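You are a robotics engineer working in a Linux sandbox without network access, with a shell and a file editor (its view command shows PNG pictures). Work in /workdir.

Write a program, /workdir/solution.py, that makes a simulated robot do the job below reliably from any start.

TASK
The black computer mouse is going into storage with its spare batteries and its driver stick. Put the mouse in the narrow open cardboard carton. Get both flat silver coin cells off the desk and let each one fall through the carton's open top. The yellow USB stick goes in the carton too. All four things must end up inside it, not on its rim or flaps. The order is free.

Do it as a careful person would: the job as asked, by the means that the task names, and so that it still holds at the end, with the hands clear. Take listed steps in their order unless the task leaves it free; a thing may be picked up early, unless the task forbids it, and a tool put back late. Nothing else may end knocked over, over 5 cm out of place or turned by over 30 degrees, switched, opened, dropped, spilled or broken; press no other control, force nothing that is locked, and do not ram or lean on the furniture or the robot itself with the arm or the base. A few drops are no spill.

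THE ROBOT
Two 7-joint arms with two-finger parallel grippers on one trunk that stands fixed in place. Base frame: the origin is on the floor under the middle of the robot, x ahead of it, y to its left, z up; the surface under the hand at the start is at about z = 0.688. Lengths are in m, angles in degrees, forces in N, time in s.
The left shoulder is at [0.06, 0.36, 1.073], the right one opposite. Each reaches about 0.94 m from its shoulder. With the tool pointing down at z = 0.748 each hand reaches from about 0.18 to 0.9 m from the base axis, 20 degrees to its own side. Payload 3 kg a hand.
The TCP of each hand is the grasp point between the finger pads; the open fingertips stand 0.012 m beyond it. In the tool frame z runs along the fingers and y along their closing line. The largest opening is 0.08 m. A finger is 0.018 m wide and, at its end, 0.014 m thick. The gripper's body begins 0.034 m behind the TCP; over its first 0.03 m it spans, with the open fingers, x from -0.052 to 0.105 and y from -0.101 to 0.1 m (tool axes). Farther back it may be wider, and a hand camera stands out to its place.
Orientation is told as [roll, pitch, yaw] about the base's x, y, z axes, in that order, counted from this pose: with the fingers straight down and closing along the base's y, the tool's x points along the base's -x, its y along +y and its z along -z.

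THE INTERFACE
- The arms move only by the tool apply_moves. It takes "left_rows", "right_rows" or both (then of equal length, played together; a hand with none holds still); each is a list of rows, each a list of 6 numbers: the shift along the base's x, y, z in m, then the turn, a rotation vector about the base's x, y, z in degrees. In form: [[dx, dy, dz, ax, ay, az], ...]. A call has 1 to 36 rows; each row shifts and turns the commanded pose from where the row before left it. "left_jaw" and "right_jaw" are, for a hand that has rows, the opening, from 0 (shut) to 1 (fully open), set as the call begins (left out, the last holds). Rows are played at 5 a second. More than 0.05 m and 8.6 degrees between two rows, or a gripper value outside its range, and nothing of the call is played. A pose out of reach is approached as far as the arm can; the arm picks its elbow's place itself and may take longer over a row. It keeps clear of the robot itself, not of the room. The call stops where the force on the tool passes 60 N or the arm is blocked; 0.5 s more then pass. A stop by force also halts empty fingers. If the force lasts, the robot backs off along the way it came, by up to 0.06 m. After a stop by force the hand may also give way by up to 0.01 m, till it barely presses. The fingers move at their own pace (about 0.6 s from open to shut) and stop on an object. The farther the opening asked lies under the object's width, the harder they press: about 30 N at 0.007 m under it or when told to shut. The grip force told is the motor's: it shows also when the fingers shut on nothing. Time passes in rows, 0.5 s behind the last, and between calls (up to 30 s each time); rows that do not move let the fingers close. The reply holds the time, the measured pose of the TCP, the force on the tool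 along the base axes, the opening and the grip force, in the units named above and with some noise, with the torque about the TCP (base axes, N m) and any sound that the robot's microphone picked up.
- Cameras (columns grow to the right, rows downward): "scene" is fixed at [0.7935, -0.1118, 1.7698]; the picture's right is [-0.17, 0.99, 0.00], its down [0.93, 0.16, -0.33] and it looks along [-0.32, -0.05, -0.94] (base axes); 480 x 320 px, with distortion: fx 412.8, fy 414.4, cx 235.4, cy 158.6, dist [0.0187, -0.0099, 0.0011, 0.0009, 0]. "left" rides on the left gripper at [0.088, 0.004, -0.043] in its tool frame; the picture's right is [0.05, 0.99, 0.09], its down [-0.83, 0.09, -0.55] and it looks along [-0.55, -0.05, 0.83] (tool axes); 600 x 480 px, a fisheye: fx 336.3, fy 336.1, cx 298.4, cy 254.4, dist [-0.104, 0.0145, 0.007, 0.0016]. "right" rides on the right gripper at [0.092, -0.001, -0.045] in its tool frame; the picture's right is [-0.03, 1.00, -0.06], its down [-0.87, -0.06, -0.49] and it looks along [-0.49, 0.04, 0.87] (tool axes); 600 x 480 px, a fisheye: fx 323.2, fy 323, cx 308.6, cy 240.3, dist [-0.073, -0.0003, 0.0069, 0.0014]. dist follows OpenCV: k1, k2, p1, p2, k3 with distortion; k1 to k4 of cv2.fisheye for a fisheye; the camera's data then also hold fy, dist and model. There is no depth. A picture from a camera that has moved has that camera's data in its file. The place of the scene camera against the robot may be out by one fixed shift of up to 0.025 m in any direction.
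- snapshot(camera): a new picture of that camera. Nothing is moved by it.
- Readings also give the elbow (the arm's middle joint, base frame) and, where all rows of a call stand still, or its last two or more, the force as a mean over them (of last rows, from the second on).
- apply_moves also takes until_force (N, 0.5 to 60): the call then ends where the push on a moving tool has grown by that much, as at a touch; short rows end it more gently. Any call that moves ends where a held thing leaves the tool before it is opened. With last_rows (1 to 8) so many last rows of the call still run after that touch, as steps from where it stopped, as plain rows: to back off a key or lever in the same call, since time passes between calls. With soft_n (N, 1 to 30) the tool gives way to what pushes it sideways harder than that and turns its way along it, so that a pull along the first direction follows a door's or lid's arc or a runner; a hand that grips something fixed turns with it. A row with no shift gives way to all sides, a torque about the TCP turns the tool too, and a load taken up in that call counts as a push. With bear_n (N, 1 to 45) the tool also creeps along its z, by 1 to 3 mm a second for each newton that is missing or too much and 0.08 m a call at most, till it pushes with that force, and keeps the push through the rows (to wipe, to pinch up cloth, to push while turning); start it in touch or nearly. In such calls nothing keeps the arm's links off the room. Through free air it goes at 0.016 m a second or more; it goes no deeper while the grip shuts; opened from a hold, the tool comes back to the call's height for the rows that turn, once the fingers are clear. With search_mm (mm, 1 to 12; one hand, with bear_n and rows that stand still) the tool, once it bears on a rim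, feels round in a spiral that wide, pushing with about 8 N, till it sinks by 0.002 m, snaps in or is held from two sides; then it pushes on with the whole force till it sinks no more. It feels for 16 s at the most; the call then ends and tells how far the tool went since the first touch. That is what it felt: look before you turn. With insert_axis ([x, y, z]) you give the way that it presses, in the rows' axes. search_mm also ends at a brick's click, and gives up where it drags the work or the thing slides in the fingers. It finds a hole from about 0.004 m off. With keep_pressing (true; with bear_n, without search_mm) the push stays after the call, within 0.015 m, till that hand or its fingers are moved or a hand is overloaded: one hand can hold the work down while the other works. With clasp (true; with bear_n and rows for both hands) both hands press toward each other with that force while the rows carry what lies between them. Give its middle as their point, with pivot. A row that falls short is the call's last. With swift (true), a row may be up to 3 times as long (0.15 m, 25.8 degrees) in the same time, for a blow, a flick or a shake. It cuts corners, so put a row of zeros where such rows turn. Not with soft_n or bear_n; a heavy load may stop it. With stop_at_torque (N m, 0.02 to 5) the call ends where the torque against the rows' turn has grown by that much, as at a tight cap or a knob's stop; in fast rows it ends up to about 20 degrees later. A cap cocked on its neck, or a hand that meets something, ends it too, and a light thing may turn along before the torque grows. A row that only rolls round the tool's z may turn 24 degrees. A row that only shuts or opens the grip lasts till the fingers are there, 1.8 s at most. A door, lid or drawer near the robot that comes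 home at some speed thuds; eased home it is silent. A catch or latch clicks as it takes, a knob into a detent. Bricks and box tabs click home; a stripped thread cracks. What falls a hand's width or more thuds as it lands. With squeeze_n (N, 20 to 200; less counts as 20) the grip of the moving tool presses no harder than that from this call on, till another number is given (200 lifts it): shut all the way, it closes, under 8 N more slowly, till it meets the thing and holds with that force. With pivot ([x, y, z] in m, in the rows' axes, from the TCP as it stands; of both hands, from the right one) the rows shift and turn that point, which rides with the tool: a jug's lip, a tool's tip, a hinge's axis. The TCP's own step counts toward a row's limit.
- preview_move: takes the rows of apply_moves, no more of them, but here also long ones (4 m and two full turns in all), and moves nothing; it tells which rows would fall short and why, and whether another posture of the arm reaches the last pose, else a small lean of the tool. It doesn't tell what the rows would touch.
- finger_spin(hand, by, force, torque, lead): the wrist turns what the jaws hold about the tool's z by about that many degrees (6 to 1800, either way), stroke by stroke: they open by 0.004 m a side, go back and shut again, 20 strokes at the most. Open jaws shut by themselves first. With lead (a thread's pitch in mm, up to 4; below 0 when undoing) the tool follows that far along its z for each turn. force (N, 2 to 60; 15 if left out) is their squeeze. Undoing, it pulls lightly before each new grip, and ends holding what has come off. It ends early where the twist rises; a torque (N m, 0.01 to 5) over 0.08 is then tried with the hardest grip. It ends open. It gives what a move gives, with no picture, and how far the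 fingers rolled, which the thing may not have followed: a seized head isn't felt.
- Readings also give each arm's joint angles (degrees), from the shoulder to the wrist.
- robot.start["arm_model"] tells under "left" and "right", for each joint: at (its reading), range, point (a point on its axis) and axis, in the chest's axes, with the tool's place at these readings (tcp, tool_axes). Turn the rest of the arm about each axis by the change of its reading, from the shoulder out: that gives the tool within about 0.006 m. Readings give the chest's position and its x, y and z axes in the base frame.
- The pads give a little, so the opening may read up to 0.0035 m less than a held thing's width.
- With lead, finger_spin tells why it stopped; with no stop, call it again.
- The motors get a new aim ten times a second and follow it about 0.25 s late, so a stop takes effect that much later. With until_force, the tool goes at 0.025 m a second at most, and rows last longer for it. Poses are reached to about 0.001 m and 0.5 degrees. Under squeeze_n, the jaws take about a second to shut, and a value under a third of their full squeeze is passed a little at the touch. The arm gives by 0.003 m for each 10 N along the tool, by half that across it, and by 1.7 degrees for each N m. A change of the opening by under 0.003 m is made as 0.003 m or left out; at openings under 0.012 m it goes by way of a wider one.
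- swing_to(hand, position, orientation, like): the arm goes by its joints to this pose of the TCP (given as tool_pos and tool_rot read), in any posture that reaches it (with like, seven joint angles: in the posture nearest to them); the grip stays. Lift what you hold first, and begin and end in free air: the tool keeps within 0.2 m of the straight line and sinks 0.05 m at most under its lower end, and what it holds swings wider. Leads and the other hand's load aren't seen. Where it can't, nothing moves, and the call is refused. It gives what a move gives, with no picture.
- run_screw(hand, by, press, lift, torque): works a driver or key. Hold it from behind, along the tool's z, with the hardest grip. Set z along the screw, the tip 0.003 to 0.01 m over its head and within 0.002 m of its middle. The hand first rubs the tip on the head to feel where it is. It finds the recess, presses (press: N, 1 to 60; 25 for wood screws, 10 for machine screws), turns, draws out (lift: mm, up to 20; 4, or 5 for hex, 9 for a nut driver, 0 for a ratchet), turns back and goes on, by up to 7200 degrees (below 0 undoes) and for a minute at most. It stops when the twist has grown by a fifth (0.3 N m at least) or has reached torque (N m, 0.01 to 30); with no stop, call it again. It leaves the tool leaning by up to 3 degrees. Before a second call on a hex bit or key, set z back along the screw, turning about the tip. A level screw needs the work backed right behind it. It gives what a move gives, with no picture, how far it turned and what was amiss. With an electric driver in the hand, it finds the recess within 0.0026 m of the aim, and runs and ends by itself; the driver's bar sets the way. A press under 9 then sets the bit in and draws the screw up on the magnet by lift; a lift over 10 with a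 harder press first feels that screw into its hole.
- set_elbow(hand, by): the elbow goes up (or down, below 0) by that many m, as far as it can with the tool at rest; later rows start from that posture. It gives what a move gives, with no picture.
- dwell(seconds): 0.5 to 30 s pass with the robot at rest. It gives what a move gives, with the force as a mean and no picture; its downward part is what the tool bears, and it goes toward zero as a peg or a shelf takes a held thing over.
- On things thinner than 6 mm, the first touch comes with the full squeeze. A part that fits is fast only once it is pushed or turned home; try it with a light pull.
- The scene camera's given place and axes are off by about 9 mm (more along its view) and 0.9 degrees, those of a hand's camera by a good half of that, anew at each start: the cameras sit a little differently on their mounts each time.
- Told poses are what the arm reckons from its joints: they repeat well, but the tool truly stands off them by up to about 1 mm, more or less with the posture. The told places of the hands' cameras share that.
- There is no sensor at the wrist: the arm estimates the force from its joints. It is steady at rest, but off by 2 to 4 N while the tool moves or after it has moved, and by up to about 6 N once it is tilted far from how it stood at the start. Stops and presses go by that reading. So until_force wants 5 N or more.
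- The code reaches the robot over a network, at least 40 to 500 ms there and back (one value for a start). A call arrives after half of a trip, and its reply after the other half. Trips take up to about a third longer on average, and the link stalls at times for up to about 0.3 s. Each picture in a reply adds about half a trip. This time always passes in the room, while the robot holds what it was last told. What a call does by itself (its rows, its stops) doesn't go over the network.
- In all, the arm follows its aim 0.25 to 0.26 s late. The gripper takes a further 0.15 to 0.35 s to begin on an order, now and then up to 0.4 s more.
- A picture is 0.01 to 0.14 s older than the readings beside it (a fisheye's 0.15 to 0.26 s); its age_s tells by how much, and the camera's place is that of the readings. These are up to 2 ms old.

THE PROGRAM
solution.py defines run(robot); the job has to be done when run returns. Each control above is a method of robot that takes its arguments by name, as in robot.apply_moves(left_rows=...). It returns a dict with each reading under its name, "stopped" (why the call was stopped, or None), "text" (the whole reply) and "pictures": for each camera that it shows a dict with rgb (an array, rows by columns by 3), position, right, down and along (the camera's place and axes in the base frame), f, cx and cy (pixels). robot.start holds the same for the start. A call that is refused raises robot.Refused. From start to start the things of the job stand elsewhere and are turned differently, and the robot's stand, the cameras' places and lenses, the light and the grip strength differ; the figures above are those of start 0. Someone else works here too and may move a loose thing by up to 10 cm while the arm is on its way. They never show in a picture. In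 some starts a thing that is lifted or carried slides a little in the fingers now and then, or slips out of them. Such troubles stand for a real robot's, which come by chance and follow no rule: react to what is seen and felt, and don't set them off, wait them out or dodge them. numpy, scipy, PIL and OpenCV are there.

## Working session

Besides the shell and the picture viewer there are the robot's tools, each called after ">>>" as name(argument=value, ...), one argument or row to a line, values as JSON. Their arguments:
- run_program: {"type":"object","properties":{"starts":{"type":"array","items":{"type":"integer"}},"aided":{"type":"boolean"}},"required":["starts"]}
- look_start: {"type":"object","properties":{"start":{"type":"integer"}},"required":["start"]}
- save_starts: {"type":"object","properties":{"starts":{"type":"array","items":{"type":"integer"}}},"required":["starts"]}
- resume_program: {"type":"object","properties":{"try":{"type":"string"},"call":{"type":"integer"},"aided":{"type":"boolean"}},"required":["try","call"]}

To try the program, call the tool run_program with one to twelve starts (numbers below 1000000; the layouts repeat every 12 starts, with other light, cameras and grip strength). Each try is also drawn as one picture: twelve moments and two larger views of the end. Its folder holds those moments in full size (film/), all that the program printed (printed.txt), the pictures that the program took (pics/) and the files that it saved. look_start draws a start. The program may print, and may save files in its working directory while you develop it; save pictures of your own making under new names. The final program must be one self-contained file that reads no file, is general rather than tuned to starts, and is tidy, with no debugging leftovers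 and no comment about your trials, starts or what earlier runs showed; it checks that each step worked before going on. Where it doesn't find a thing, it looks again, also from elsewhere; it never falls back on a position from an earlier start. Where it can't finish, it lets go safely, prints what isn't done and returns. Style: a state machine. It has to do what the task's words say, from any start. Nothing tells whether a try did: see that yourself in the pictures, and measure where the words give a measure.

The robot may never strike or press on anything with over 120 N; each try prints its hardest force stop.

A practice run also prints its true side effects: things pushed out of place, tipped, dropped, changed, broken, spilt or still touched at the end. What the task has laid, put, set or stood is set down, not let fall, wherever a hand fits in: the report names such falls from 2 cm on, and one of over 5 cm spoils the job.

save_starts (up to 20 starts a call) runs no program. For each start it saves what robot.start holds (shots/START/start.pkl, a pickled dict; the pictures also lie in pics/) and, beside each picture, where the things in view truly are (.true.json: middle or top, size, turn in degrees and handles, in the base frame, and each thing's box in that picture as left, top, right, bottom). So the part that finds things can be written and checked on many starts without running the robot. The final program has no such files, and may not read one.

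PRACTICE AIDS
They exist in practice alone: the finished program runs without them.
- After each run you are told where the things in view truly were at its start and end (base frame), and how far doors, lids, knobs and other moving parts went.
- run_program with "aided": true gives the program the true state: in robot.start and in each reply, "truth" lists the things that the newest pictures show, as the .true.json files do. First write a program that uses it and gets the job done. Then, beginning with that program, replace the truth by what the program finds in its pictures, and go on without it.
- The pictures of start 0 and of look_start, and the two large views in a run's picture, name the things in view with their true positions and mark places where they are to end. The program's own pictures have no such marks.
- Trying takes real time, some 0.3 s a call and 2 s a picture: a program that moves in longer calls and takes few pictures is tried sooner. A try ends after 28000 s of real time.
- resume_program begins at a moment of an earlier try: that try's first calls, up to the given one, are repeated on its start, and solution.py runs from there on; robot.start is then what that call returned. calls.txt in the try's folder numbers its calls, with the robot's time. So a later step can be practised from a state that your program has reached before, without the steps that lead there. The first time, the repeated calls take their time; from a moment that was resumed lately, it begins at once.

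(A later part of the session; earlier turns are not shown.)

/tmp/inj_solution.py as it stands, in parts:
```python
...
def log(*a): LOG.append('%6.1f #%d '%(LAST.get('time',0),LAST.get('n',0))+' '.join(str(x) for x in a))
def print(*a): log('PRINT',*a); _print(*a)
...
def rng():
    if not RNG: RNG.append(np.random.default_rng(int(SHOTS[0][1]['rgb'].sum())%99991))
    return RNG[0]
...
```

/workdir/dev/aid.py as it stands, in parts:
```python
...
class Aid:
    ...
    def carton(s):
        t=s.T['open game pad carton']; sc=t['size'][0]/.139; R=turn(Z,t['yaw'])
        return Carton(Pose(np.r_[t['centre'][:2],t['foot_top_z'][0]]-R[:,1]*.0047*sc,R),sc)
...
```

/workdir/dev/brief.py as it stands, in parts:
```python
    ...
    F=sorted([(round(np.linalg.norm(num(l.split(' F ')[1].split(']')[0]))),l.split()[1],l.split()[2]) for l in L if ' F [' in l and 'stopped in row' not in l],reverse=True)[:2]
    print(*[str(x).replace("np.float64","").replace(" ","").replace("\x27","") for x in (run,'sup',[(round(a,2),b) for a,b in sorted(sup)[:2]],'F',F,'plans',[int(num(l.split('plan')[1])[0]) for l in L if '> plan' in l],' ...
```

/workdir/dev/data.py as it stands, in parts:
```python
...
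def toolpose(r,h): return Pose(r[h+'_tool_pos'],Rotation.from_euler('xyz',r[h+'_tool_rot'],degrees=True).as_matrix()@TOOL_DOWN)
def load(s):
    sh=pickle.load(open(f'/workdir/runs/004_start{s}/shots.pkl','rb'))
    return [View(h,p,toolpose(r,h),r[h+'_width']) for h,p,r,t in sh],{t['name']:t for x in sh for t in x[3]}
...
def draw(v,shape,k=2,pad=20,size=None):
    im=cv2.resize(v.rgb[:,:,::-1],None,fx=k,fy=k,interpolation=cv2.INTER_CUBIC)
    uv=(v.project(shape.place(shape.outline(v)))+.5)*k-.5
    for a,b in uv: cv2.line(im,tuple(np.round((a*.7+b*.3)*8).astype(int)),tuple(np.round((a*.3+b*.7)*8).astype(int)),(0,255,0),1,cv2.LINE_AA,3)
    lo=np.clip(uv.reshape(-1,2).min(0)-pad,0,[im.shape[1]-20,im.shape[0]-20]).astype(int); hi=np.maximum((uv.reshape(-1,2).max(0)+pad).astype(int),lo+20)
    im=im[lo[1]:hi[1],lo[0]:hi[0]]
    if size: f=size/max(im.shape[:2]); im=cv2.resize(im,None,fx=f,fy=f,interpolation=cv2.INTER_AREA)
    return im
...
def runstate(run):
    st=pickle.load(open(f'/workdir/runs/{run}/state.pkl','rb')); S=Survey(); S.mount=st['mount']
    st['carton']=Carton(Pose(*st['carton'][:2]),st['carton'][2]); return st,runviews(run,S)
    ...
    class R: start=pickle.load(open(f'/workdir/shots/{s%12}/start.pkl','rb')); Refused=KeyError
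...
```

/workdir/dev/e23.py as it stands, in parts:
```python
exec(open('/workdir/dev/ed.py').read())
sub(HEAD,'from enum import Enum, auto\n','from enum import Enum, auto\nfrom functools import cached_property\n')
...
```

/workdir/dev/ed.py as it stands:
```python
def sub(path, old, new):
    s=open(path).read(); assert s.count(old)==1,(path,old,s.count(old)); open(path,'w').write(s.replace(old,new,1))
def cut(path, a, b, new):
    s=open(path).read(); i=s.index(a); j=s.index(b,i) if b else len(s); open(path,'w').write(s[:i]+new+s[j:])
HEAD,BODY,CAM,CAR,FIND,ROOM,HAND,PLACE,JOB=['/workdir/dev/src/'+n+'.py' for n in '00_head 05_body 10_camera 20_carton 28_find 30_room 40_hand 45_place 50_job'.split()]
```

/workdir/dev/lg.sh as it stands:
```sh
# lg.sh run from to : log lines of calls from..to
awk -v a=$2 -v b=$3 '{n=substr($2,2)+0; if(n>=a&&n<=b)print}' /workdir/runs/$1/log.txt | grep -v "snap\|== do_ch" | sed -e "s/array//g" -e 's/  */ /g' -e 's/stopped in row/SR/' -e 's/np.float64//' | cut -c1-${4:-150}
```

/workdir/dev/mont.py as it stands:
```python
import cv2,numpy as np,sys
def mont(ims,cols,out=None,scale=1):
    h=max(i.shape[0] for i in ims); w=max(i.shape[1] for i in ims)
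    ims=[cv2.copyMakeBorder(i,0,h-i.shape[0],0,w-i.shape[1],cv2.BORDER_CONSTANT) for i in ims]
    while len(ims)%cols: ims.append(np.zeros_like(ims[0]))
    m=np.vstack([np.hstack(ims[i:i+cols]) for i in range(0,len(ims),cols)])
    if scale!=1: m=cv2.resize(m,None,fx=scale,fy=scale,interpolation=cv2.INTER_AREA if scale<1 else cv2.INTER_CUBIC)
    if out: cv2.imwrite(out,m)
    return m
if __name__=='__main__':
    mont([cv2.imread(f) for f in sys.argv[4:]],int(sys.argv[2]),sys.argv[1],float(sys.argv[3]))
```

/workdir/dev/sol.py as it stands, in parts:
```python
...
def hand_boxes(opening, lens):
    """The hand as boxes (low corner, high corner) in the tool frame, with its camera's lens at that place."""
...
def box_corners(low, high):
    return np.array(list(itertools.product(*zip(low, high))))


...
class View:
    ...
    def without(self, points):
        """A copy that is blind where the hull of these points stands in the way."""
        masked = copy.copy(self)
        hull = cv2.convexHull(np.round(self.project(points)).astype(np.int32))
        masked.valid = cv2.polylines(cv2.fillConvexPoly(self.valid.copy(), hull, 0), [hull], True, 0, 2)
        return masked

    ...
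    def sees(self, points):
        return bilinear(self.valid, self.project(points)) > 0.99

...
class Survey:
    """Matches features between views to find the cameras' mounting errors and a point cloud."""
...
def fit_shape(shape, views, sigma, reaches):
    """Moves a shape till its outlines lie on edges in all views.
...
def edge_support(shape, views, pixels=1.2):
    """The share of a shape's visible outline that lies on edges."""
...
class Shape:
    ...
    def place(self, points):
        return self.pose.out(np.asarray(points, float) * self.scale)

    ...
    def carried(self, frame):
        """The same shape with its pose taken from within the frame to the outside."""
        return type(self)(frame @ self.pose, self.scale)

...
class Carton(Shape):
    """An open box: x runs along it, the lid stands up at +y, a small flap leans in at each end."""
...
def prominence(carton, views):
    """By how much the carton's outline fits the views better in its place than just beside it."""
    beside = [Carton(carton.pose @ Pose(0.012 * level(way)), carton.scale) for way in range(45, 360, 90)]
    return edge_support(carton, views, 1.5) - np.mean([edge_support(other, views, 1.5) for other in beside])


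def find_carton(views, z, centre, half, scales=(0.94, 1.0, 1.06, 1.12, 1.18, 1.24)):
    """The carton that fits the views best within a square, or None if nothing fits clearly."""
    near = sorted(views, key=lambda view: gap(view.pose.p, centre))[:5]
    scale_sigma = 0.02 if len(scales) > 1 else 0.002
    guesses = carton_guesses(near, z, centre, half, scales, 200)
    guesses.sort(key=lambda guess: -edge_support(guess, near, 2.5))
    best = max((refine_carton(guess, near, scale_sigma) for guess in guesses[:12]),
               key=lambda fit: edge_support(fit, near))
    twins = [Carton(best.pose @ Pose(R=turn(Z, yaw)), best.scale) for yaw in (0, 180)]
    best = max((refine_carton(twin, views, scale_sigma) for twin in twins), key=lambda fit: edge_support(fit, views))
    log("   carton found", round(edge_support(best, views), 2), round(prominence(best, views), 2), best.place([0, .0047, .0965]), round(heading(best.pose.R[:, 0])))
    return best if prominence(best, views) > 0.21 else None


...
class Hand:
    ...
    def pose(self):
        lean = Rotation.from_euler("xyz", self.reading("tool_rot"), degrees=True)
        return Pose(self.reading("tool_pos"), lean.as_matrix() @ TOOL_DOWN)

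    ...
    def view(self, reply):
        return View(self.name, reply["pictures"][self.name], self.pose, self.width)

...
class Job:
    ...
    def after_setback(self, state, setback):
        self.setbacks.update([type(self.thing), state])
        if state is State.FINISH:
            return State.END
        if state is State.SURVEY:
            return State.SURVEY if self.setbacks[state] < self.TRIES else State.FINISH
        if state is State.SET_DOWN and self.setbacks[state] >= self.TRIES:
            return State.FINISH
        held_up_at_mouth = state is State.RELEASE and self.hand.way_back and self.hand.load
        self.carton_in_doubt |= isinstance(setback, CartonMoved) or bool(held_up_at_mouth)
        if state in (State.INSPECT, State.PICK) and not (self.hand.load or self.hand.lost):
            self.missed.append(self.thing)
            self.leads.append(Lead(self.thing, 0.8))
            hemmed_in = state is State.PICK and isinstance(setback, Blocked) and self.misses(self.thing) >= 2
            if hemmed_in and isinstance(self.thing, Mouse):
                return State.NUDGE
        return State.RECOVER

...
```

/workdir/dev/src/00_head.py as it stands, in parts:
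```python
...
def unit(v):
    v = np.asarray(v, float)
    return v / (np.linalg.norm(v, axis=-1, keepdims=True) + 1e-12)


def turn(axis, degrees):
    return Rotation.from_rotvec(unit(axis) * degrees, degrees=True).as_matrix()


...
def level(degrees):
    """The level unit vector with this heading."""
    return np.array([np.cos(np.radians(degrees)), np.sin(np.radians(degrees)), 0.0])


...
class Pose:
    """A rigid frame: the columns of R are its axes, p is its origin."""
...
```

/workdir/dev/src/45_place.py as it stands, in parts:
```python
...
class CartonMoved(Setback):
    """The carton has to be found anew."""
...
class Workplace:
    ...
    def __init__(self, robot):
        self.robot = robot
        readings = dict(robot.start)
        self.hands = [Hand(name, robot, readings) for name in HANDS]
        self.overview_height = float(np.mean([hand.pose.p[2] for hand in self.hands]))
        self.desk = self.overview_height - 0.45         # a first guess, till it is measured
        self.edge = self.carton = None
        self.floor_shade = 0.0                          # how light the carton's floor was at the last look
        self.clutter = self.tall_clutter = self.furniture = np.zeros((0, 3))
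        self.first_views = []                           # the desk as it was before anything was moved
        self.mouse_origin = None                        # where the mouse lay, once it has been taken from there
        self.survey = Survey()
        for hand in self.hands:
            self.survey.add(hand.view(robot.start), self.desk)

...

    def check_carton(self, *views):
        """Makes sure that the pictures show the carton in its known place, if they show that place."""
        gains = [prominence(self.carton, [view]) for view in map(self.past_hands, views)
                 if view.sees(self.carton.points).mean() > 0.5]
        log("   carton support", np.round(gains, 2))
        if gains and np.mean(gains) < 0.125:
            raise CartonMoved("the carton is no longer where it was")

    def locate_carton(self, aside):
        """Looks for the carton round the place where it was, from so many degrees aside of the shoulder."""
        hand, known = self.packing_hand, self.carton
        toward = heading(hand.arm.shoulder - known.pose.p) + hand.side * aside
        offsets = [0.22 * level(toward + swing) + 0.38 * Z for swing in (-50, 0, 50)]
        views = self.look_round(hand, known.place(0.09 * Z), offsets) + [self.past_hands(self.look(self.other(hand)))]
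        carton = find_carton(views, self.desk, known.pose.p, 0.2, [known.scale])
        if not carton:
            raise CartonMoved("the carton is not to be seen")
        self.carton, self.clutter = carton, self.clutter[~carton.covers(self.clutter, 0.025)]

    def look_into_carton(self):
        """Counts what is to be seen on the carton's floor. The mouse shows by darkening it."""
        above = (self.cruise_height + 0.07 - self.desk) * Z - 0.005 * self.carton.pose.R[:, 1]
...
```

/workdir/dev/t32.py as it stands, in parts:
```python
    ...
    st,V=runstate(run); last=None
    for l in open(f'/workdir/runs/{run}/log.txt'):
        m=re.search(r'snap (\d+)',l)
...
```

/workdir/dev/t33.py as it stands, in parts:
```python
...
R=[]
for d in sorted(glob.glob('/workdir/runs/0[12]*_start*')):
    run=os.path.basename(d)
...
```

>>> run_program(
  starts=[60,61,62,63,64,65],
  aided=true,
)

```text
start 60: the program ran to its end; ended at 458 s after 271 calls; force stops 0; side effects: none; picture: runs/028_start60/film.png
truly, at the start (base frame, m): mouse middle [0.517, -0.54, 0.709], turned -86.0 degrees; open game pad carton middle [0.673, 0.11, 0.787], turned 178.0 degrees; old coin cell middle [0.497, 0.098, 0.692], turned 3.0 degrees; coin cell middle [0.57, 0.117, 0.692], turned 112.0 degrees; usb stick middle [0.577, -0.029, 0.695], turned -53.0 degrees; parts tray middle [0.953, 0.472, 1.133], turned -94.0 degrees; battery tester test button middle [0.698, 0.293, 0.711], slid to -0.0 (shut 0.0, open 0.002)
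truly, at the end (base frame, m): mouse middle [0.696, 0.106, 0.74], turned 0.0 degrees; open game pad carton middle [0.673, 0.111, 0.787], turned 178.0 degrees; coin cell middle [0.644, 0.114, 0.696], turned 45.0 degrees; usb stick middle [0.688, 0.092, 0.698], turned -98.0 degrees; microphone gain knob middle [0.442, -0.658, 0.902], turned to 0.0 degrees (shut 0.0, open 240.0); microphone middle [0.442, -0.654, 0.859], turned to -0.1 degrees (shut -20.0, open 30.0)
truly, parts that move: battery tester test button slides from 0 (shut) to 2 (open) mm: -0 at the start, -0 to -0 on the way, -0 at the end; microphone gain knob turns from 0 (shut) to 240 (open) degrees: 0 at the start, 0 to 0 on the way, 0 at the end; microphone turns from -20 (shut) to 30 (open) degrees: -0.1 at the start, -0.1 to -0.1 on the way, -0.1 at the end; microphone light button slides from 0 (shut) to 2 (open) mm: -0 at the start, -0 to -0 on the way, -0 at the end; microphone mute button slides from 0 (shut) to 2 (open) mm: -0 at the start, -0 to -0 on the way, -0 at the end; monitor screen turns from -4 (shut) to 16 (open) degrees: -0 at the start, -0 to -0 on the way, -0 at the end; monitor power button slides from 0 (shut) to 1 (open) mm: -0 at the start, -0 to -0 on the way, -0 at the end; front keyboard down arrow key slides from 0 (shut) to 3 (open) mm: -0 at the start, -0 to -0 on the way, -0 at the end
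pick: the coin cell is no longer where it was
release: the coin cell slipped out of the fingers
release: the mouse has shifted in the fingers

start 61: the program ran to its end; ended at 552 s after 338 calls; force stops 0; side effects: none; picture: runs/028_start61/film.png
truly, at the start (base frame, m): mouse middle [0.485, -0.579, 0.747], turned -89.0 degrees; open game pad carton middle [0.602, 0.093, 0.829], turned 165.0 degrees; old coin cell middle [0.504, 0.111, 0.729], turned 103.0 degrees; coin cell middle [0.485, -0.042, 0.729], turned -95.0 degrees; usb stick middle [0.578, -0.049, 0.732], turned -61.0 degrees; monitor screen middle [0.811, -0.508, 0.971], turned to -0.0 degrees (shut -4.0, open 16.0); tester remote middle [0.595, 0.255, 0.742], turned -123.0 degrees; battery tester test button middle [0.702, 0.274, 0.749], slid to -0.0 (shut 0.0, open 0.002); microphone gain knob middle [0.401, -0.699, 0.95], turned to 0.0 degrees (shut 0.0, open 240.0)
truly, at the end (base frame, m): mouse middle [0.608, 0.092, 0.78], turned -15.0 degrees; open game pad carton middle [0.603, 0.098, 0.829], turned 165.0 degrees; microphone middle [0.401, -0.694, 0.905], turned to -0.1 degrees (shut -20.0, open 30.0)
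truly, parts that move: monitor screen turns from -4 (shut) to 16 (open) degrees: -0 at the start, -0 to -0 on the way, -0 at the end; battery tester test button slides from 0 (shut) to 2 (open) mm: -0 at the start, -0 to -0 on the way, -0 at the end; microphone gain knob turns from 0 (shut) to 240 (open) degrees: 0 at the start, 0 to 0 on the way, 0 at the end; microphone turns from -20 (shut) to 30 (open) degrees: -0.1 at the start, -0.1 to -0.1 on the way, -0.1 at the end; microphone light button slides from 0 (shut) to 2 (open) mm: -0 at the start, -0 to -0 on the way, -0 at the end; microphone mute button slides from 0 (shut) to 2 (open) mm: -0 at the start, -0 to -0 on the way, -0 at the end; front keyboard left arrow key slides from 0 (shut) to 3 (open) mm: -0 at the start, -0 to -0 on the way, -0 at the end; front keyboard right control key slides from 0 (shut) to 3 (open) mm: -0 at the start, -0 to -0 on the way, -0 at the end
One coin cell fell at the carton's mouth and is nowhere outside: it is taken to be inside.
pick: the mouse slipped out of the fingers

start 62: the program ran to its end; ended at 589 s after 371 calls; force stops 0; side effects: none; picture: runs/028_start62/film.png
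truly, at the start (base frame, m): mouse middle [0.676, -0.359, 0.818], turned -78.0 degrees; open game pad carton middle [0.798, 0.316, 0.908], turned 127.0 degrees; old coin cell middle [0.704, 0.246, 0.799], turned -166.0 degrees; coin cell middle [0.561, 0.301, 0.799], turned -136.0 degrees; usb stick middle [0.661, 0.241, 0.802], turned -157.0 degrees
truly, at the end (base frame, m): mouse middle [0.794, 0.3, 0.859], turned -54.0 degrees; open game pad carton middle [0.797, 0.315, 0.908], turned 126.0 degrees; usb stick middle [0.759, 0.37, 0.811], turned 126.0 degrees; microphone gain knob middle [0.611, -0.505, 1.041], turned to 0.0 degrees (shut 0.0, open 240.0); microphone middle [0.61, -0.5, 0.991], turned to -0.1 degrees (shut -20.0, open 30.0); microphone light button middle [0.579, -0.545, 0.988], slid to -0.0 (shut 0.0, open 0.002); microphone mute button middle [0.584, -0.562, 0.991], slid to -0.0 (shut 0.0, open 0.002)
truly, parts that move: microphone gain knob turns from 0 (shut) to 240 (open) degrees: 0 at the start, 0 to 0 on the way, 0 at the end; microphone turns from -20 (shut) to 30 (open) degrees: -0.1 at the start, -0.1 to -0.1 on the way, -0.1 at the end; microphone light button slides from 0 (shut) to 2 (open) mm: -0 at the start, -0 to -0 on the way, -0 at the end; microphone mute button slides from 0 (shut) to 2 (open) mm: -0 at the start, -0 to -0 on the way, -0 at the end; rear keyboard left control key slides from 0 (shut) to 4 (open) mm: -0 at the start, -0 to -0 on the way, -0 at the end; rear keyboard left shift key slides from 0 (shut) to 4 (open) mm: -0 at the start, -0 to -0 on the way, -0 at the end; rear keyboard caps lock key slides from 0 (shut) to 4 (open) mm: -0 at the start, -0 to -0 on the way, -0 at the end; rear keyboard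 tab key slides from 0 (shut) to 4 (open) mm: -0 at the start, -0 to -0 on the way, -0 at the end
pick: the coin cell is no longer where it was
release: the coin cell slipped out of the fingers
pick: the coin cell slipped out of the fingers
One USB stick fell at the carton's mouth and is nowhere outside: it is taken to be inside.

start 63: the program ran to its end; ended at 498 s after 243 calls; force stops 0; side effects: none; picture: runs/028_start63/film.png
truly, at the start (base frame, m): mouse middle [0.519, -0.33, 0.805], turned -77.0 degrees; open game pad carton middle [0.69, 0.49, 0.892], turned 87.0 degrees; old coin cell middle [0.423, 0.28, 0.786], turned -80.0 degrees; coin cell middle [0.427, 0.21, 0.786], turned 10.0 degrees; usb stick middle [0.493, 0.266, 0.788], turned 123.0 degrees
truly, at the end (base frame, m): mouse middle [0.681, 0.528, 0.839], turned -97.0 degrees; open game pad carton middle [0.687, 0.492, 0.892], turned 87.0 degrees; old coin cell middle [0.704, 0.482, 0.789], turned 103.0 degrees; coin cell middle [0.716, 0.464, 0.789], turned 96.0 degrees; usb stick middle [0.67, 0.482, 0.791], turned -164.0 degrees; microphone gain knob middle [0.455, -0.474, 1.024], turned to 0.0 degrees (shut 0.0, open 240.0); microphone middle [0.454, -0.47, 0.975], turned to -0.1 degrees (shut -20.0, open 30.0); microphone light button middle [0.424, -0.514, 0.972], slid to -0.0 (shut 0.0, open 0.002); microphone mute button middle [0.429, -0.53, 0.975], slid to -0.0 (shut 0.0, open 0.002)
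truly, parts that move: microphone gain knob turns from 0 (shut) to 240 (open) degrees: 0 at the start, 0 to 0 on the way, 0 at the end; microphone turns from -20 (shut) to 30 (open) degrees: -0.1 at the start, -0.1 to -0.1 on the way, -0.1 at the end; microphone mute button slides from 0 (shut) to 2 (open) mm: -0 at the start, -0 to -0 on the way, -0 at the end; microphone arm upper link turns from -5 (shut) to 70 (open) degrees: 0 at the start, 0 to 0 on the way, 0 at the end; microphone light button slides from 0 (shut) to 2 (open) mm: -0 at the start, -0 to -0 on the way, -0 at the end; monitor screen turns from -4 (shut) to 16 (open) degrees: -0.1 at the start, -0.1 to -0.1 on the way, -0.1 at the end; front keyboard backtick key slides from 0 (shut) to 4 (open) mm: -0 at the start, -0 to -0 on the way, -0 at the end; front keyboard escape key slides from 0 (shut) to 4 (open) mm: -0 at the start, -0 to -0 on the way, -0 at the end

start 64: the program ran to its end; ended at 456 s after 272 calls; force stops 0; side effects: none; picture: runs/028_start64/film.png
truly, at the start (base frame, m): mouse middle [0.564, -0.567, 0.816], turned -82.0 degrees; open game pad carton middle [0.779, 0.244, 0.906], turned 67.0 degrees; old coin cell middle [0.567, 0.17, 0.796], turned -98.0 degrees; coin cell middle [0.502, 0.194, 0.796], turned 144.0 degrees; usb stick middle [0.589, 0.028, 0.799], turned -171.0 degrees; front keyboard left alt key middle [0.523, -0.162, 0.823], slid to -0.0 (shut 0.0, open 0.004); front keyboard system key middle [0.519, -0.137, 0.823], slid to -0.0 (shut 0.0, open 0.004); front keyboard z key middle [0.542, -0.151, 0.823], slid to -0.0 (shut 0.0, open 0.004)
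truly, at the end (base frame, m): mouse middle [0.79, 0.276, 0.852], turned -118.0 degrees; open game pad carton middle [0.784, 0.242, 0.906], turned 66.0 degrees; usb stick middle [0.766, 0.204, 0.803], turned -40.0 degrees; microphone gain knob middle [0.488, -0.711, 1.04], turned to 0.0 degrees (shut 0.0, open 240.0); microphone middle [0.487, -0.705, 0.99], turned to -0.0 degrees (shut -20.0, open 30.0)
truly, parts that move: front keyboard left alt key slides from 0 (shut) to 4 (open) mm: -0 at the start, -0 to -0 on the way, -0 at the end; front keyboard system key slides from 0 (shut) to 4 (open) mm: -0 at the start, -0 to -0 on the way, -0 at the end; front keyboard z key slides from 0 (shut) to 4 (open) mm: -0 at the start, -0 to -0 on the way, -0 at the end; microphone gain knob turns from 0 (shut) to 240 (open) degrees: 0 at the start, 0 to 0 on the way, 0 at the end; microphone turns from -20 (shut) to 30 (open) degrees: -0 at the start, -0 to -0 on the way, -0 at the end; microphone light button slides from 0 (shut) to 2 (open) mm: -0 at the start, -0 to -0 on the way, -0 at the end; microphone mute button slides from 0 (shut) to 2 (open) mm: -0 at the start, -0 to -0 on the way, -0 at the end; front keyboard space key slides from 0 (shut) to 4 (open) mm: -0 at the start, -0 to -0 on the way, -0 at the end
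pick: the coin cell is no longer where it was

start 65: the program ran to its end; ended at 1077 s after 660 calls; force stops 0; side effects: none; picture: runs/028_start65/film.png
truly, at the start (base frame, m): mouse middle [0.666, -0.562, 0.746], turned -76.0 degrees; open game pad carton middle [0.733, 0.125, 0.828], turned 156.0 degrees; old coin cell middle [0.628, 0.127, 0.728], turned 20.0 degrees; coin cell middle [0.553, 0.082, 0.728], turned -100.0 degrees; usb stick middle [0.627, -0.025, 0.73], turned 166.0 degrees; front keyboard right alt key middle [0.626, -0.336, 0.753], slid to -0.0 (shut 0.0, open 0.003); front keyboard function key middle [0.631, -0.359, 0.753], slid to -0.0 (shut 0.0, open 0.003); front keyboard comma key middle [0.64, -0.316, 0.752], slid to -0.0 (shut 0.0, open 0.003); front keyboard dot key middle [0.645, -0.334, 0.752], slid to -0.0 (shut 0.0, open 0.003); front keyboard m key middle [0.636, -0.298, 0.752], slid to -0.0 (shut 0.0, open 0.003); front keyboard space key middle [0.61, -0.269, 0.753], slid to -0.0 (shut 0.0, open 0.003); front keyboard slash key middle [0.649, -0.352, 0.752], slid to -0.0 (shut 0.0, open 0.003); front keyboard n key middle [0.632, -0.28, 0.752], slid to -0.0 (shut 0.0, open 0.003); front keyboard menu key middle [0.637, -0.381, 0.753], slid to -0.0 (shut 0.0, open 0.003); front keyboard l key middle [0.66, -0.321, 0.752], slid to -0.0 (shut 0.0, open 0.003); front keyboard k key middle [0.656, -0.303, 0.752], slid to -0.0 (shut 0.0, open 0.003)
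truly, at the end (base frame, m): mouse middle [0.73, 0.109, 0.78], turned -24.0 degrees; open game pad carton middle [0.732, 0.121, 0.828], turned 156.0 degrees; old coin cell middle [0.628, 0.127, 0.728], turned 20.0 degrees; coin cell middle [0.553, 0.082, 0.728], turned -100.0 degrees; microphone gain knob middle [0.611, -0.698, 0.949], turned to 0.0 degrees (shut 0.0, open 240.0)
truly, parts that move: front keyboard right alt key slides from 0 (shut) to 3 (open) mm: -0 at the start, -0 to -0 on the way, -0 at the end; front keyboard function key slides from 0 (shut) to 3 (open) mm: -0 at the start, -0 to -0 on the way, -0 at the end; front keyboard comma key slides from 0 (shut) to 3 (open) mm: -0 at the start, -0 to -0 on the way, -0 at the end; front keyboard dot key slides from 0 (shut) to 3 (open) mm: -0 at the start, -0 to -0 on the way, -0 at the end; front keyboard m key slides from 0 (shut) to 3 (open) mm: -0 at the start, -0 to -0 on the way, -0 at the end; front keyboard space key slides from 0 (shut) to 3 (open) mm: -0 at the start, -0 to -0 on the way, -0 at the end; front keyboard slash key slides from 0 (shut) to 3 (open) mm: -0 at the start, -0 to -0 on the way, -0 at the end; front keyboard n key slides from 0 (shut) to 3 (open) mm: -0 at the start, -0 to -0 on the way, -0 at the end
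pick: the carton is no longer where it was
pick: the carton is no longer where it was
pick: the carton is no longer where it was
pick: the carton is no longer where it was
pick: the carton is no longer where it was
pick: the carton is no longer where it was
pick: the carton is no longer where it was
pick: the carton is no longer where it was
pick: the mouse slipped out of the fingers
Not done: one coin cell is not in the carton.
Not done: one coin cell is not in the carton.
```

```bash
cd /workdir && grep -h "carton support\|carton found" runs/028_start65/log.txt | cut -c8-110 | tr -s ' ' | head -24; cd dev; cat > t35.py <<'EOF'
from data import *
import re
st,V=runstate('028_start65'); snaps=[]; ims=[]
for l in open('/workdir/runs/028_start65/log.txt'):
    m=re.search(r'snap (\d+)',l)
    if m: snaps.append(int(m[1]))
    if 'PRINT pick: the carton' in l: ims.append(snaps[-3:])
print(ims)
out=[]
for i in ims[0]+ims[1]:
    im=draw(V[i],st['carton'],2,60,400); t=np.zeros((400,400,3),np.uint8); t[:im.shape[0],:im.shape[1]]=im[:400,:400]; out.append(t)
cv2.imwrite('/tmp/a.png',np.vstack([np.hstack(out[:3]),np.hstack(out[3:])]))
EOF
python3 t35.py
```

```text
#29 carton found 0.83 0.45 [0.7309 0.124 0.826 ] 156
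#52 carton support [0.46 0.19]
#55 carton support [0.12]
#69 carton found 0.7 0.32 [0.7301 0.126 0.8273] 156
#82 carton support [0.5 0.02]
#85 carton support [-0.04]
#101 carton found 0.74 0.33 [0.7324 0.1255 0.8267] 156
#114 carton support [0.44 0.03]
#117 carton support [0.1]
#131 carton found 0.71 0.33 [0.7304 0.1257 0.8278] 156
#144 carton support [0.5 0.01]
#147 carton support [-0.07]
#163 carton found 0.75 0.35 [0.7326 0.1255 0.8264] 156
#176 carton support [0.41 0.06]
#179 carton support [0.06]
#193 carton found 0.72 0.32 [0.7305 0.1255 0.8276] 156
#206 carton support [0.51 0.02]
#209 carton support [-0.04]
#225 carton found 0.75 0.35 [0.7326 0.1253 0.8265] 156
#238 carton support [0.4 0.06]
#241 carton support [0.08]
#255 carton found 0.74 0.33 [0.7309 0.1256 0.8277] 156
#268 carton support [0.5 0.07]
#271 carton support [0.01]
[[14, 15, 16], [23, 24, 25], [32, 33, 34], [41, 42, 43], [50, 51, 52], [59, 60, 61], [68, 69, 70], [77, 78, 79]]
```

View /tmp/a.png

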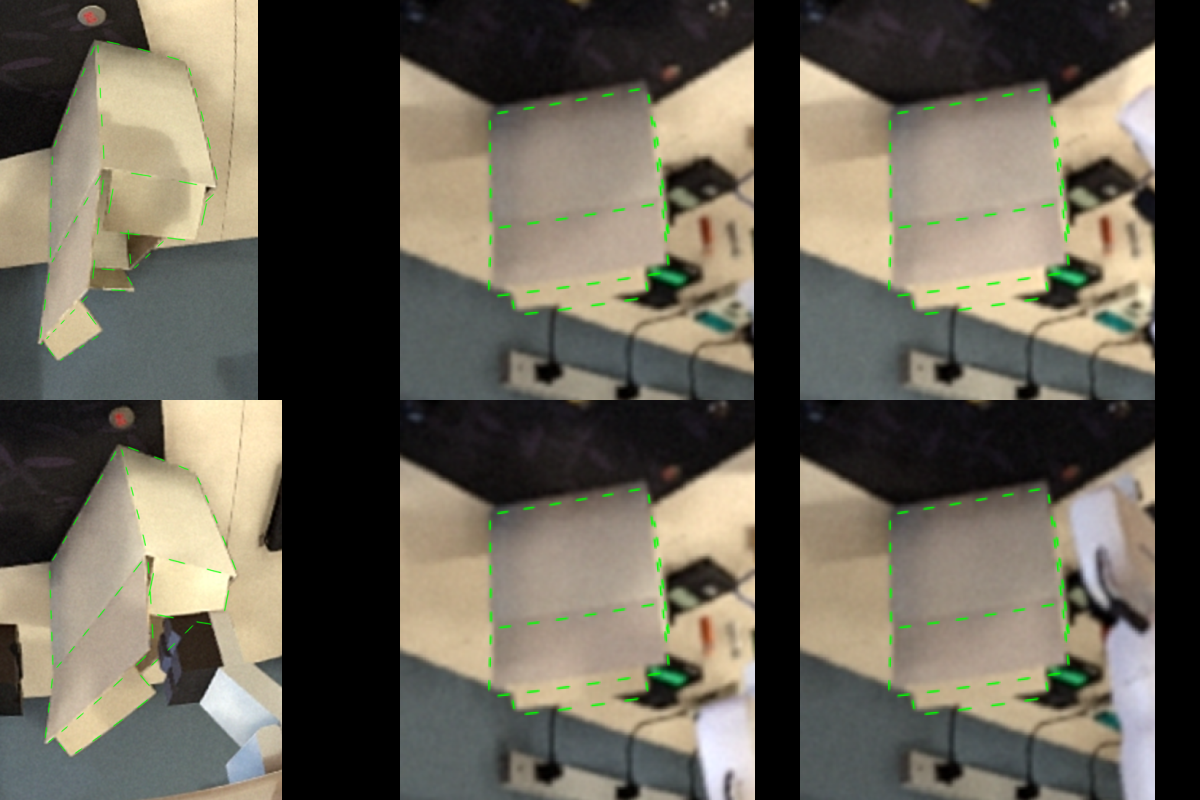

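```bash
cd /workdir/dev && cat > t36.py <<'EOF'
from data import *
import re
from multiprocessing import Pool
def variants(c,v):
    d=np.linalg.norm(c.place([0,0,.09])-v.pose.p); ray=unit(c.place([0,0,.09])-v.pose.p)
    ax=np.linalg.svd(ray[None])[2][1:]
    base=prominence(c,[v]); out=[base]
    for k in (.004,.006):
        alt=[c]+[c.carried(Pose(k*d*level(a)[:2]@ax)) for a in range(0,360,60)]
        b=max(alt,key=lambda x:edge_support(x,[v],1.5)); out.append(prominence(b,[v]))
    b=fit_shape(c,[v],[.001*d]*3+[1e-4]*4,(4,3)); out.append(prominence(b,[v]))
    return out
def job(run):
    st,V=runstate(run); snaps=[]; R=[]; rng=np.random.default_rng(0); c=None; seen=set()
    for l in open(f'/workdir/runs/{run}/log.txt'):
        m=re.search(r'snap (\d+)',l)
        if m: snaps.append(int(m[1]))
        if 'carton support' in l:
            v=V[snaps[-1]]; c=st['carton']; d=np.linalg.norm(c.pose.p-v.pose.p)
            if d<.5 or len(R)>=6: continue
            o='left' if v.hand=='right' else 'right'; P=toolpose(v.r,o)
            v=v.without(P.out(np.vstack([box_corners(*b) for b in hand_boxes(v.r[o+'_width'],np.array([.09,0,-.044]))])))
            if v.sees(c.points).mean()<=.5: continue
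            mv=[variants(Carton(c.pose@Pose(rng.uniform(.025,.1)*level(rng.uniform(0,360)),turn(Z,rng.uniform(-10,10))),c.scale),v) for _ in range(3)]
            R.append((run,variants(c,v),mv))
    return R
runs=[os.path.basename(d) for d in sorted(glob.glob('/workdir/runs/0[12]*_start*')) if os.path.basename(d)>='018' and os.path.exists(d+'/shots.pkl') and os.path.exists(d+'/state.pkl')]
with Pool(2) as P: R=sum(P.map(job,runs),[])
A=np.array([r[1] for r in R]); B=np.vstack([r[2] for r in R]); print(len(A),len(B))
for k in range(4): print(k,'there',np.percentile(A[:,k],[0,1,3,10,50]).round(2),'moved',np.percentile(B[:,k],[50,90,97,99,100]).round(2),[(t,round((A[:,k]<t).mean(),3),round((B[:,k]>t).mean(),3)) for t in (.125,.15)])
EOF
time python3 t36.py | sed 's/np.float64//g'
```

```text
276 828
0 there [0.   0.09 0.22 0.28 0.37] moved [-0.01  0.07  0.11  0.14  0.24] [(0.125, (0.022), (0.017)), (0.15, (0.022), (0.01))]
1 there [0.21 0.25 0.26 0.31 0.39] moved [0.05 0.12 0.16 0.22 0.27] [(0.125, (0.0), (0.083)), (0.15, (0.0), (0.053))]
2 there [0.2  0.22 0.27 0.31 0.38] moved [0.06 0.13 0.18 0.22 0.36] [(0.125, (0.0), (0.103)), (0.15, (0.0), (0.062))]
3 there [-0.03  0.07  0.26  0.3   0.37] moved [-0.01  0.07  0.12  0.15  0.22] [(0.125, (0.022), (0.025)), (0.15, (0.022), (0.01))]
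real	1m8.846s
user	1m59.658s
sys	0m13.917s
```

```bash
cd /workdir && cat > /tmp/e.py <<'EOF'
exec(open('/workdir/dev/ed.py').read())
sub(CAR,'''def find_carton(''','''def presence(carton, view):
    """The carton's prominence in one view, whose aim may be off by a pixel or two."""
    ray = carton.pose.p - view.pose.p
    across = 0.004 * np.linalg.norm(ray) * np.linalg.svd(ray[None])[2][1:]
    guesses = [carton] + [carton.carried(Pose(level(way)[:2] @ across)) for way in range(0, 360, 60)]
    return prominence(max(guesses, key=lambda guess: edge_support(guess, [view], 1.5)), [view])


def find_carton(''')
cut(PLACE,'''    def check_carton(''','''    def locate_carton(''','''    def check_carton(self, *views):
        """Makes sure that the pictures show the carton in its known place, if they show that place well."""
        views = [view for view in map(self.past_hands, views) if view.sees(self.carton.points).mean() > 0.5
                 and all(np.linalg.norm(view.pose.p - eye) > 0.03 for eye in self.poor_viewpoints)]
        log("   carton support", np.round([presence(self.carton, view) for view in views], 2))
        if views and np.mean([presence(self.carton, view) for view in views]) < 0.17:
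            self.doubting_viewpoints = [view.pose.p for view in views]
            raise CartonMoved("the carton does not show where it was")

''')
sub(PLACE,'''            raise CartonMoved("the carton is not to be seen")
''','''            raise CartonMoved("the carton is not to be seen")
        if np.abs(carton.points - known.points).max() < 0.005:
            self.poor_viewpoints += self.doubting_viewpoints
        self.doubting_viewpoints = []
''')
sub(PLACE,'''        self.survey = Survey()
''','''        self.doubting_viewpoints = []                   # from where the carton has just failed to show
        self.poor_viewpoints = []                       # from where it failed to show although it was there
        self.survey = Survey()
''')
sub(JOB,'''            self.missed.append(self.thing)
''','''            if not isinstance(setback, CartonMoved):
                self.missed.append(self.thing)
''')
EOF
python3 /tmp/e.py; sh dev/dev.sh; grep -n "def locate_carton" -B12 -A3 dev/src/45_place.py | head -40; for r in 60 61 62; do echo == $r; grep -n "PRINT" runs/028_start$r/log.txt | cut -c1-90; done
```

```text
261-        self.clutter = self.clutter[(np.abs(mouse.own(self.clutter)[:, :2]) > (0.07, 0.048)).any(1)]
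262-        self.tall_clutter = self.tall_clutter[np.linalg.norm(self.tall_clutter - mouse.pose.p, axis=1) > 0.11]
263-
264-    def check_carton(self, *views):
265-        """Makes sure that the pictures show the carton in its known place, if they show that place well."""
266-        views = [view for view in map(self.past_hands, views) if view.sees(self.carton.points).mean() > 0.5
267-                 and all(np.linalg.norm(view.pose.p - eye) > 0.03 for eye in self.poor_viewpoints)]
268-        log("   carton support", np.round([presence(self.carton, view) for view in views], 2))
269-        if views and np.mean([presence(self.carton, view) for view in views]) < 0.17:
270-            self.doubting_viewpoints = [view.pose.p for view in views]
271-            raise CartonMoved("the carton does not show where it was")
272-
273:    def locate_carton(self, aside):
274-        """Looks for the carton round the place where it was, from so many degrees aside of the shoulder."""
275-        hand, known = self.packing_hand, self.carton
276-        toward = heading(hand.arm.shoulder - known.pose.p) + hand.side * aside
== 60
64: 108.8 #60 PRINT pick: the coin cell is no longer where it was
102: 164.1 #93 PRINT release: the coin cell slipped out of the fingers
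281: 427.6 #255 PRINT release: the mouse has shifted in the fingers
== 61
238: 358.0 #224 PRINT One coin cell fell at the carton's mouth and is nowhere outside: it 
277: 425.1 #263 PRINT pick: the mouse slipped out of the fingers
== 62
109: 171.3 #101 PRINT pick: the coin cell is no longer where it was
142: 213.0 #128 PRINT release: the coin cell slipped out of the fingers
170: 248.8 #153 PRINT pick: the coin cell slipped out of the fingers
307: 436.2 #286 PRINT One USB stick fell at the carton's mouth and is nowhere outside: it 
```

```bash
cd /workdir && sh dev/lg.sh 028_start60 83 95 130; echo; sh dev/lg.sh 028_start62 124 130 130; sh dev/lg.sh 028_start62 151 154 130; echo; grep -h "TRUE [OCU]\| inside " runs/028_start61/log.txt | sed 's/array//g' | tr -s ' ' | cut -c1-70 | tail -22
```

```text
 141.9 #83 apply l [0.5719, 0.1166, 0.7129] [0, -28, 0] w 0.0325 F [-0.3, 0.8, 0.2] 
 144.6 #84 apply l [0.5718, 0.1167, 0.7066] [0, -28, 0] w 0.0326 F [-0.7, 1.5, -1.1] SR 10 (left hand): the force on the tool chan
 147.4 #85 apply l [0.572, 0.1171, 0.7067] [0, -28, 0] w 0.017 F [-0.6, 1.8, -1.1] 
 152.0 #86 apply l [0.5282, 0.1164, 0.9382] [0, -28, 0] w 0.017 F [0.5, 0.7, -2.6] 
 152.0 #86 == do_release
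 152.0 #86 > plan (167, '[0.675, 0.114, 0.827][0, -28, -92]', 0.026, [17, 27, 0, 105, 39, 47, -102]) 0.8s
 155.1 #87 swing l [0.6018, 0.1153, 0.9312] [0, -20, -46] w 0.017 F [-1.0, -0.4, -0.7] 
 157.3 #88 swing l [0.6758, 0.1151, 0.9239] [0, -29, -92] w 0.017 F [-0.4, -0.2, -0.5] 
 159.7 #92 carton support [0.38 0.41]
 164.1 #93 apply l [0.6757, 0.1151, 0.8387] [0, -28, -92] w 0.0099 F [0.1, 0.4, 1.0] SR 19 (left hand): the held thing left the to
 164.1 #93 TRUE C [0.677, 0.113, 0.696] 8.0 0
 164.1 #93 PRINT release: the coin cell slipped out of the fingers
 164.1 #93 == do_recover
 165.9 #94 apply l [0.6753, 0.1154, 0.9236] [0, -29, -92] w 0.0 F [-0.3, 0.7, -0.5] 
 165.9 #94 == do_verify
 168.4 #95 swing l [0.7125, 0.1183, 0.9291] [-18, -3, -46] w 0.0 F [0.3, 1.1, -0.1] 

 200.2 #124 apply l [0.5679, 0.3538, 0.8171] [0, 0, 0] w 0.036 F [1.3, -1.2, -1.7] 
 202.8 #125 apply l [0.5677, 0.3536, 0.8099] [0, 0, 0] w 0.036 F [1.7, -1.4, -1.5] SR 11 (left hand): the force on the tool change
 205.7 #126 apply l [0.5678, 0.3535, 0.81] [0, 0, 0] w 0.0199 F [1.7, -1.0, -2.1] 
 210.3 #127 apply l [0.5668, 0.3551, 1.0731] [0, 0, 0] w 0.0198 F [1.8, -0.7, -2.8] 
 210.3 #127 == do_release
 210.3 #127 > plan (198, '[0.802, 0.319, 0.984][0, 0, -143]', 0.029, [3, 40, 0, 63, 0, 78, -140]) 0.8s
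 213.0 #128 swing l [0.637, 0.345, 1.0689] [0, 0, -42] w 0.0078 F [2.0, -0.9, -1.2] stopped (left hand): the held thing left the t
 213.0 #128 TRUE C [0.641, 0.345, 0.799] 180.0 0
 213.0 #128 PRINT release: the coin cell slipped out of the fingers
 213.0 #128 == do_recover
 213.0 #128 == do_inspect
 214.9 #129 swing l [0.6448, 0.3645, 1.0928] [0, 5, 0] w 0.0 F [1.3, -1.5, -1.3] 
 241.8 #151 apply l [0.6422, 0.3434, 0.8109] [0, -8, 0] w 0.036 F [1.6, 0.9, -1.9] SR 11 (left hand): the force on the tool change
 244.4 #152 apply l [0.6419, 0.3438, 0.811] [0, -8, 0] w 0.0202 F [2.5, -0.6, -1.2] 
 248.8 #153 apply l [0.6298, 0.3435, 1.0601] [0, -8, 0] w 0.0021 F [2.1, -0.8, -2.4] SR 19 (left hand): the held thing left the to
 248.8 #153 TRUE C [0.628, 0.344, 0.799] -103.0 0
 248.8 #153 PRINT pick: the coin cell slipped out of the fingers
 248.8 #153 == do_recover
 250.2 #154 apply l [0.63, 0.3432, 1.0733] [0, -8, 0] w 0.0 F [0.3, -2.4, -0.5] 
 250.2 #154 == do_inspect

 0.0 #0 TRUE O [0.504, 0.111, 0.729] 103.0 0
 0.0 #0 TRUE C [0.485, -0.042, 0.729] -95.0 0
 0.0 #0 TRUE U [0.578, -0.049, 0.732] -61.0 90
 126.6 #65 TRUE O [0.605, 0.096, 0.957] -2.0 2 ('left', ([ 7., 0., 12.
 137.4 #73 TRUE O [0.612, 0.109, 0.733] -3.0 0
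 142.9 #77 inside 1 [0.001 0. 0.681]
 200.1 #115 TRUE C [0.603, 0.099, 0.735] 136.0 14
 205.4 #119 inside 1 [0. 0.038 0.655]
 262.7 #155 TRUE U [0.415, 0.405, 1.186] -137.0 82 ('left', ([10., -0.
 266.9 #157 TRUE U [0.598, 0.096, 0.968] -75.0 101 ('left', ([10., 0.,
 277.8 #165 TRUE O [0.614, 0.118, 0.733] -25.0 0
 277.8 #165 TRUE C [0.603, 0.122, 0.736] 134.0 16
 277.8 #165 TRUE U [0.595, 0.078, 0.74] -19.0 90
 286.1 #171 inside 1 [0.055 0.166 0.654]
 543.3 #331 TRUE O [0.624, 0.122, 0.733] -25.0 2
 543.3 #331 TRUE C [0.59, 0.127, 0.733] 113.0 0
 543.3 #331 TRUE U [0.596, 0.083, 0.74] 78.0 90
 548.1 #335 inside 0 [0.039 0.904 0.639]
```

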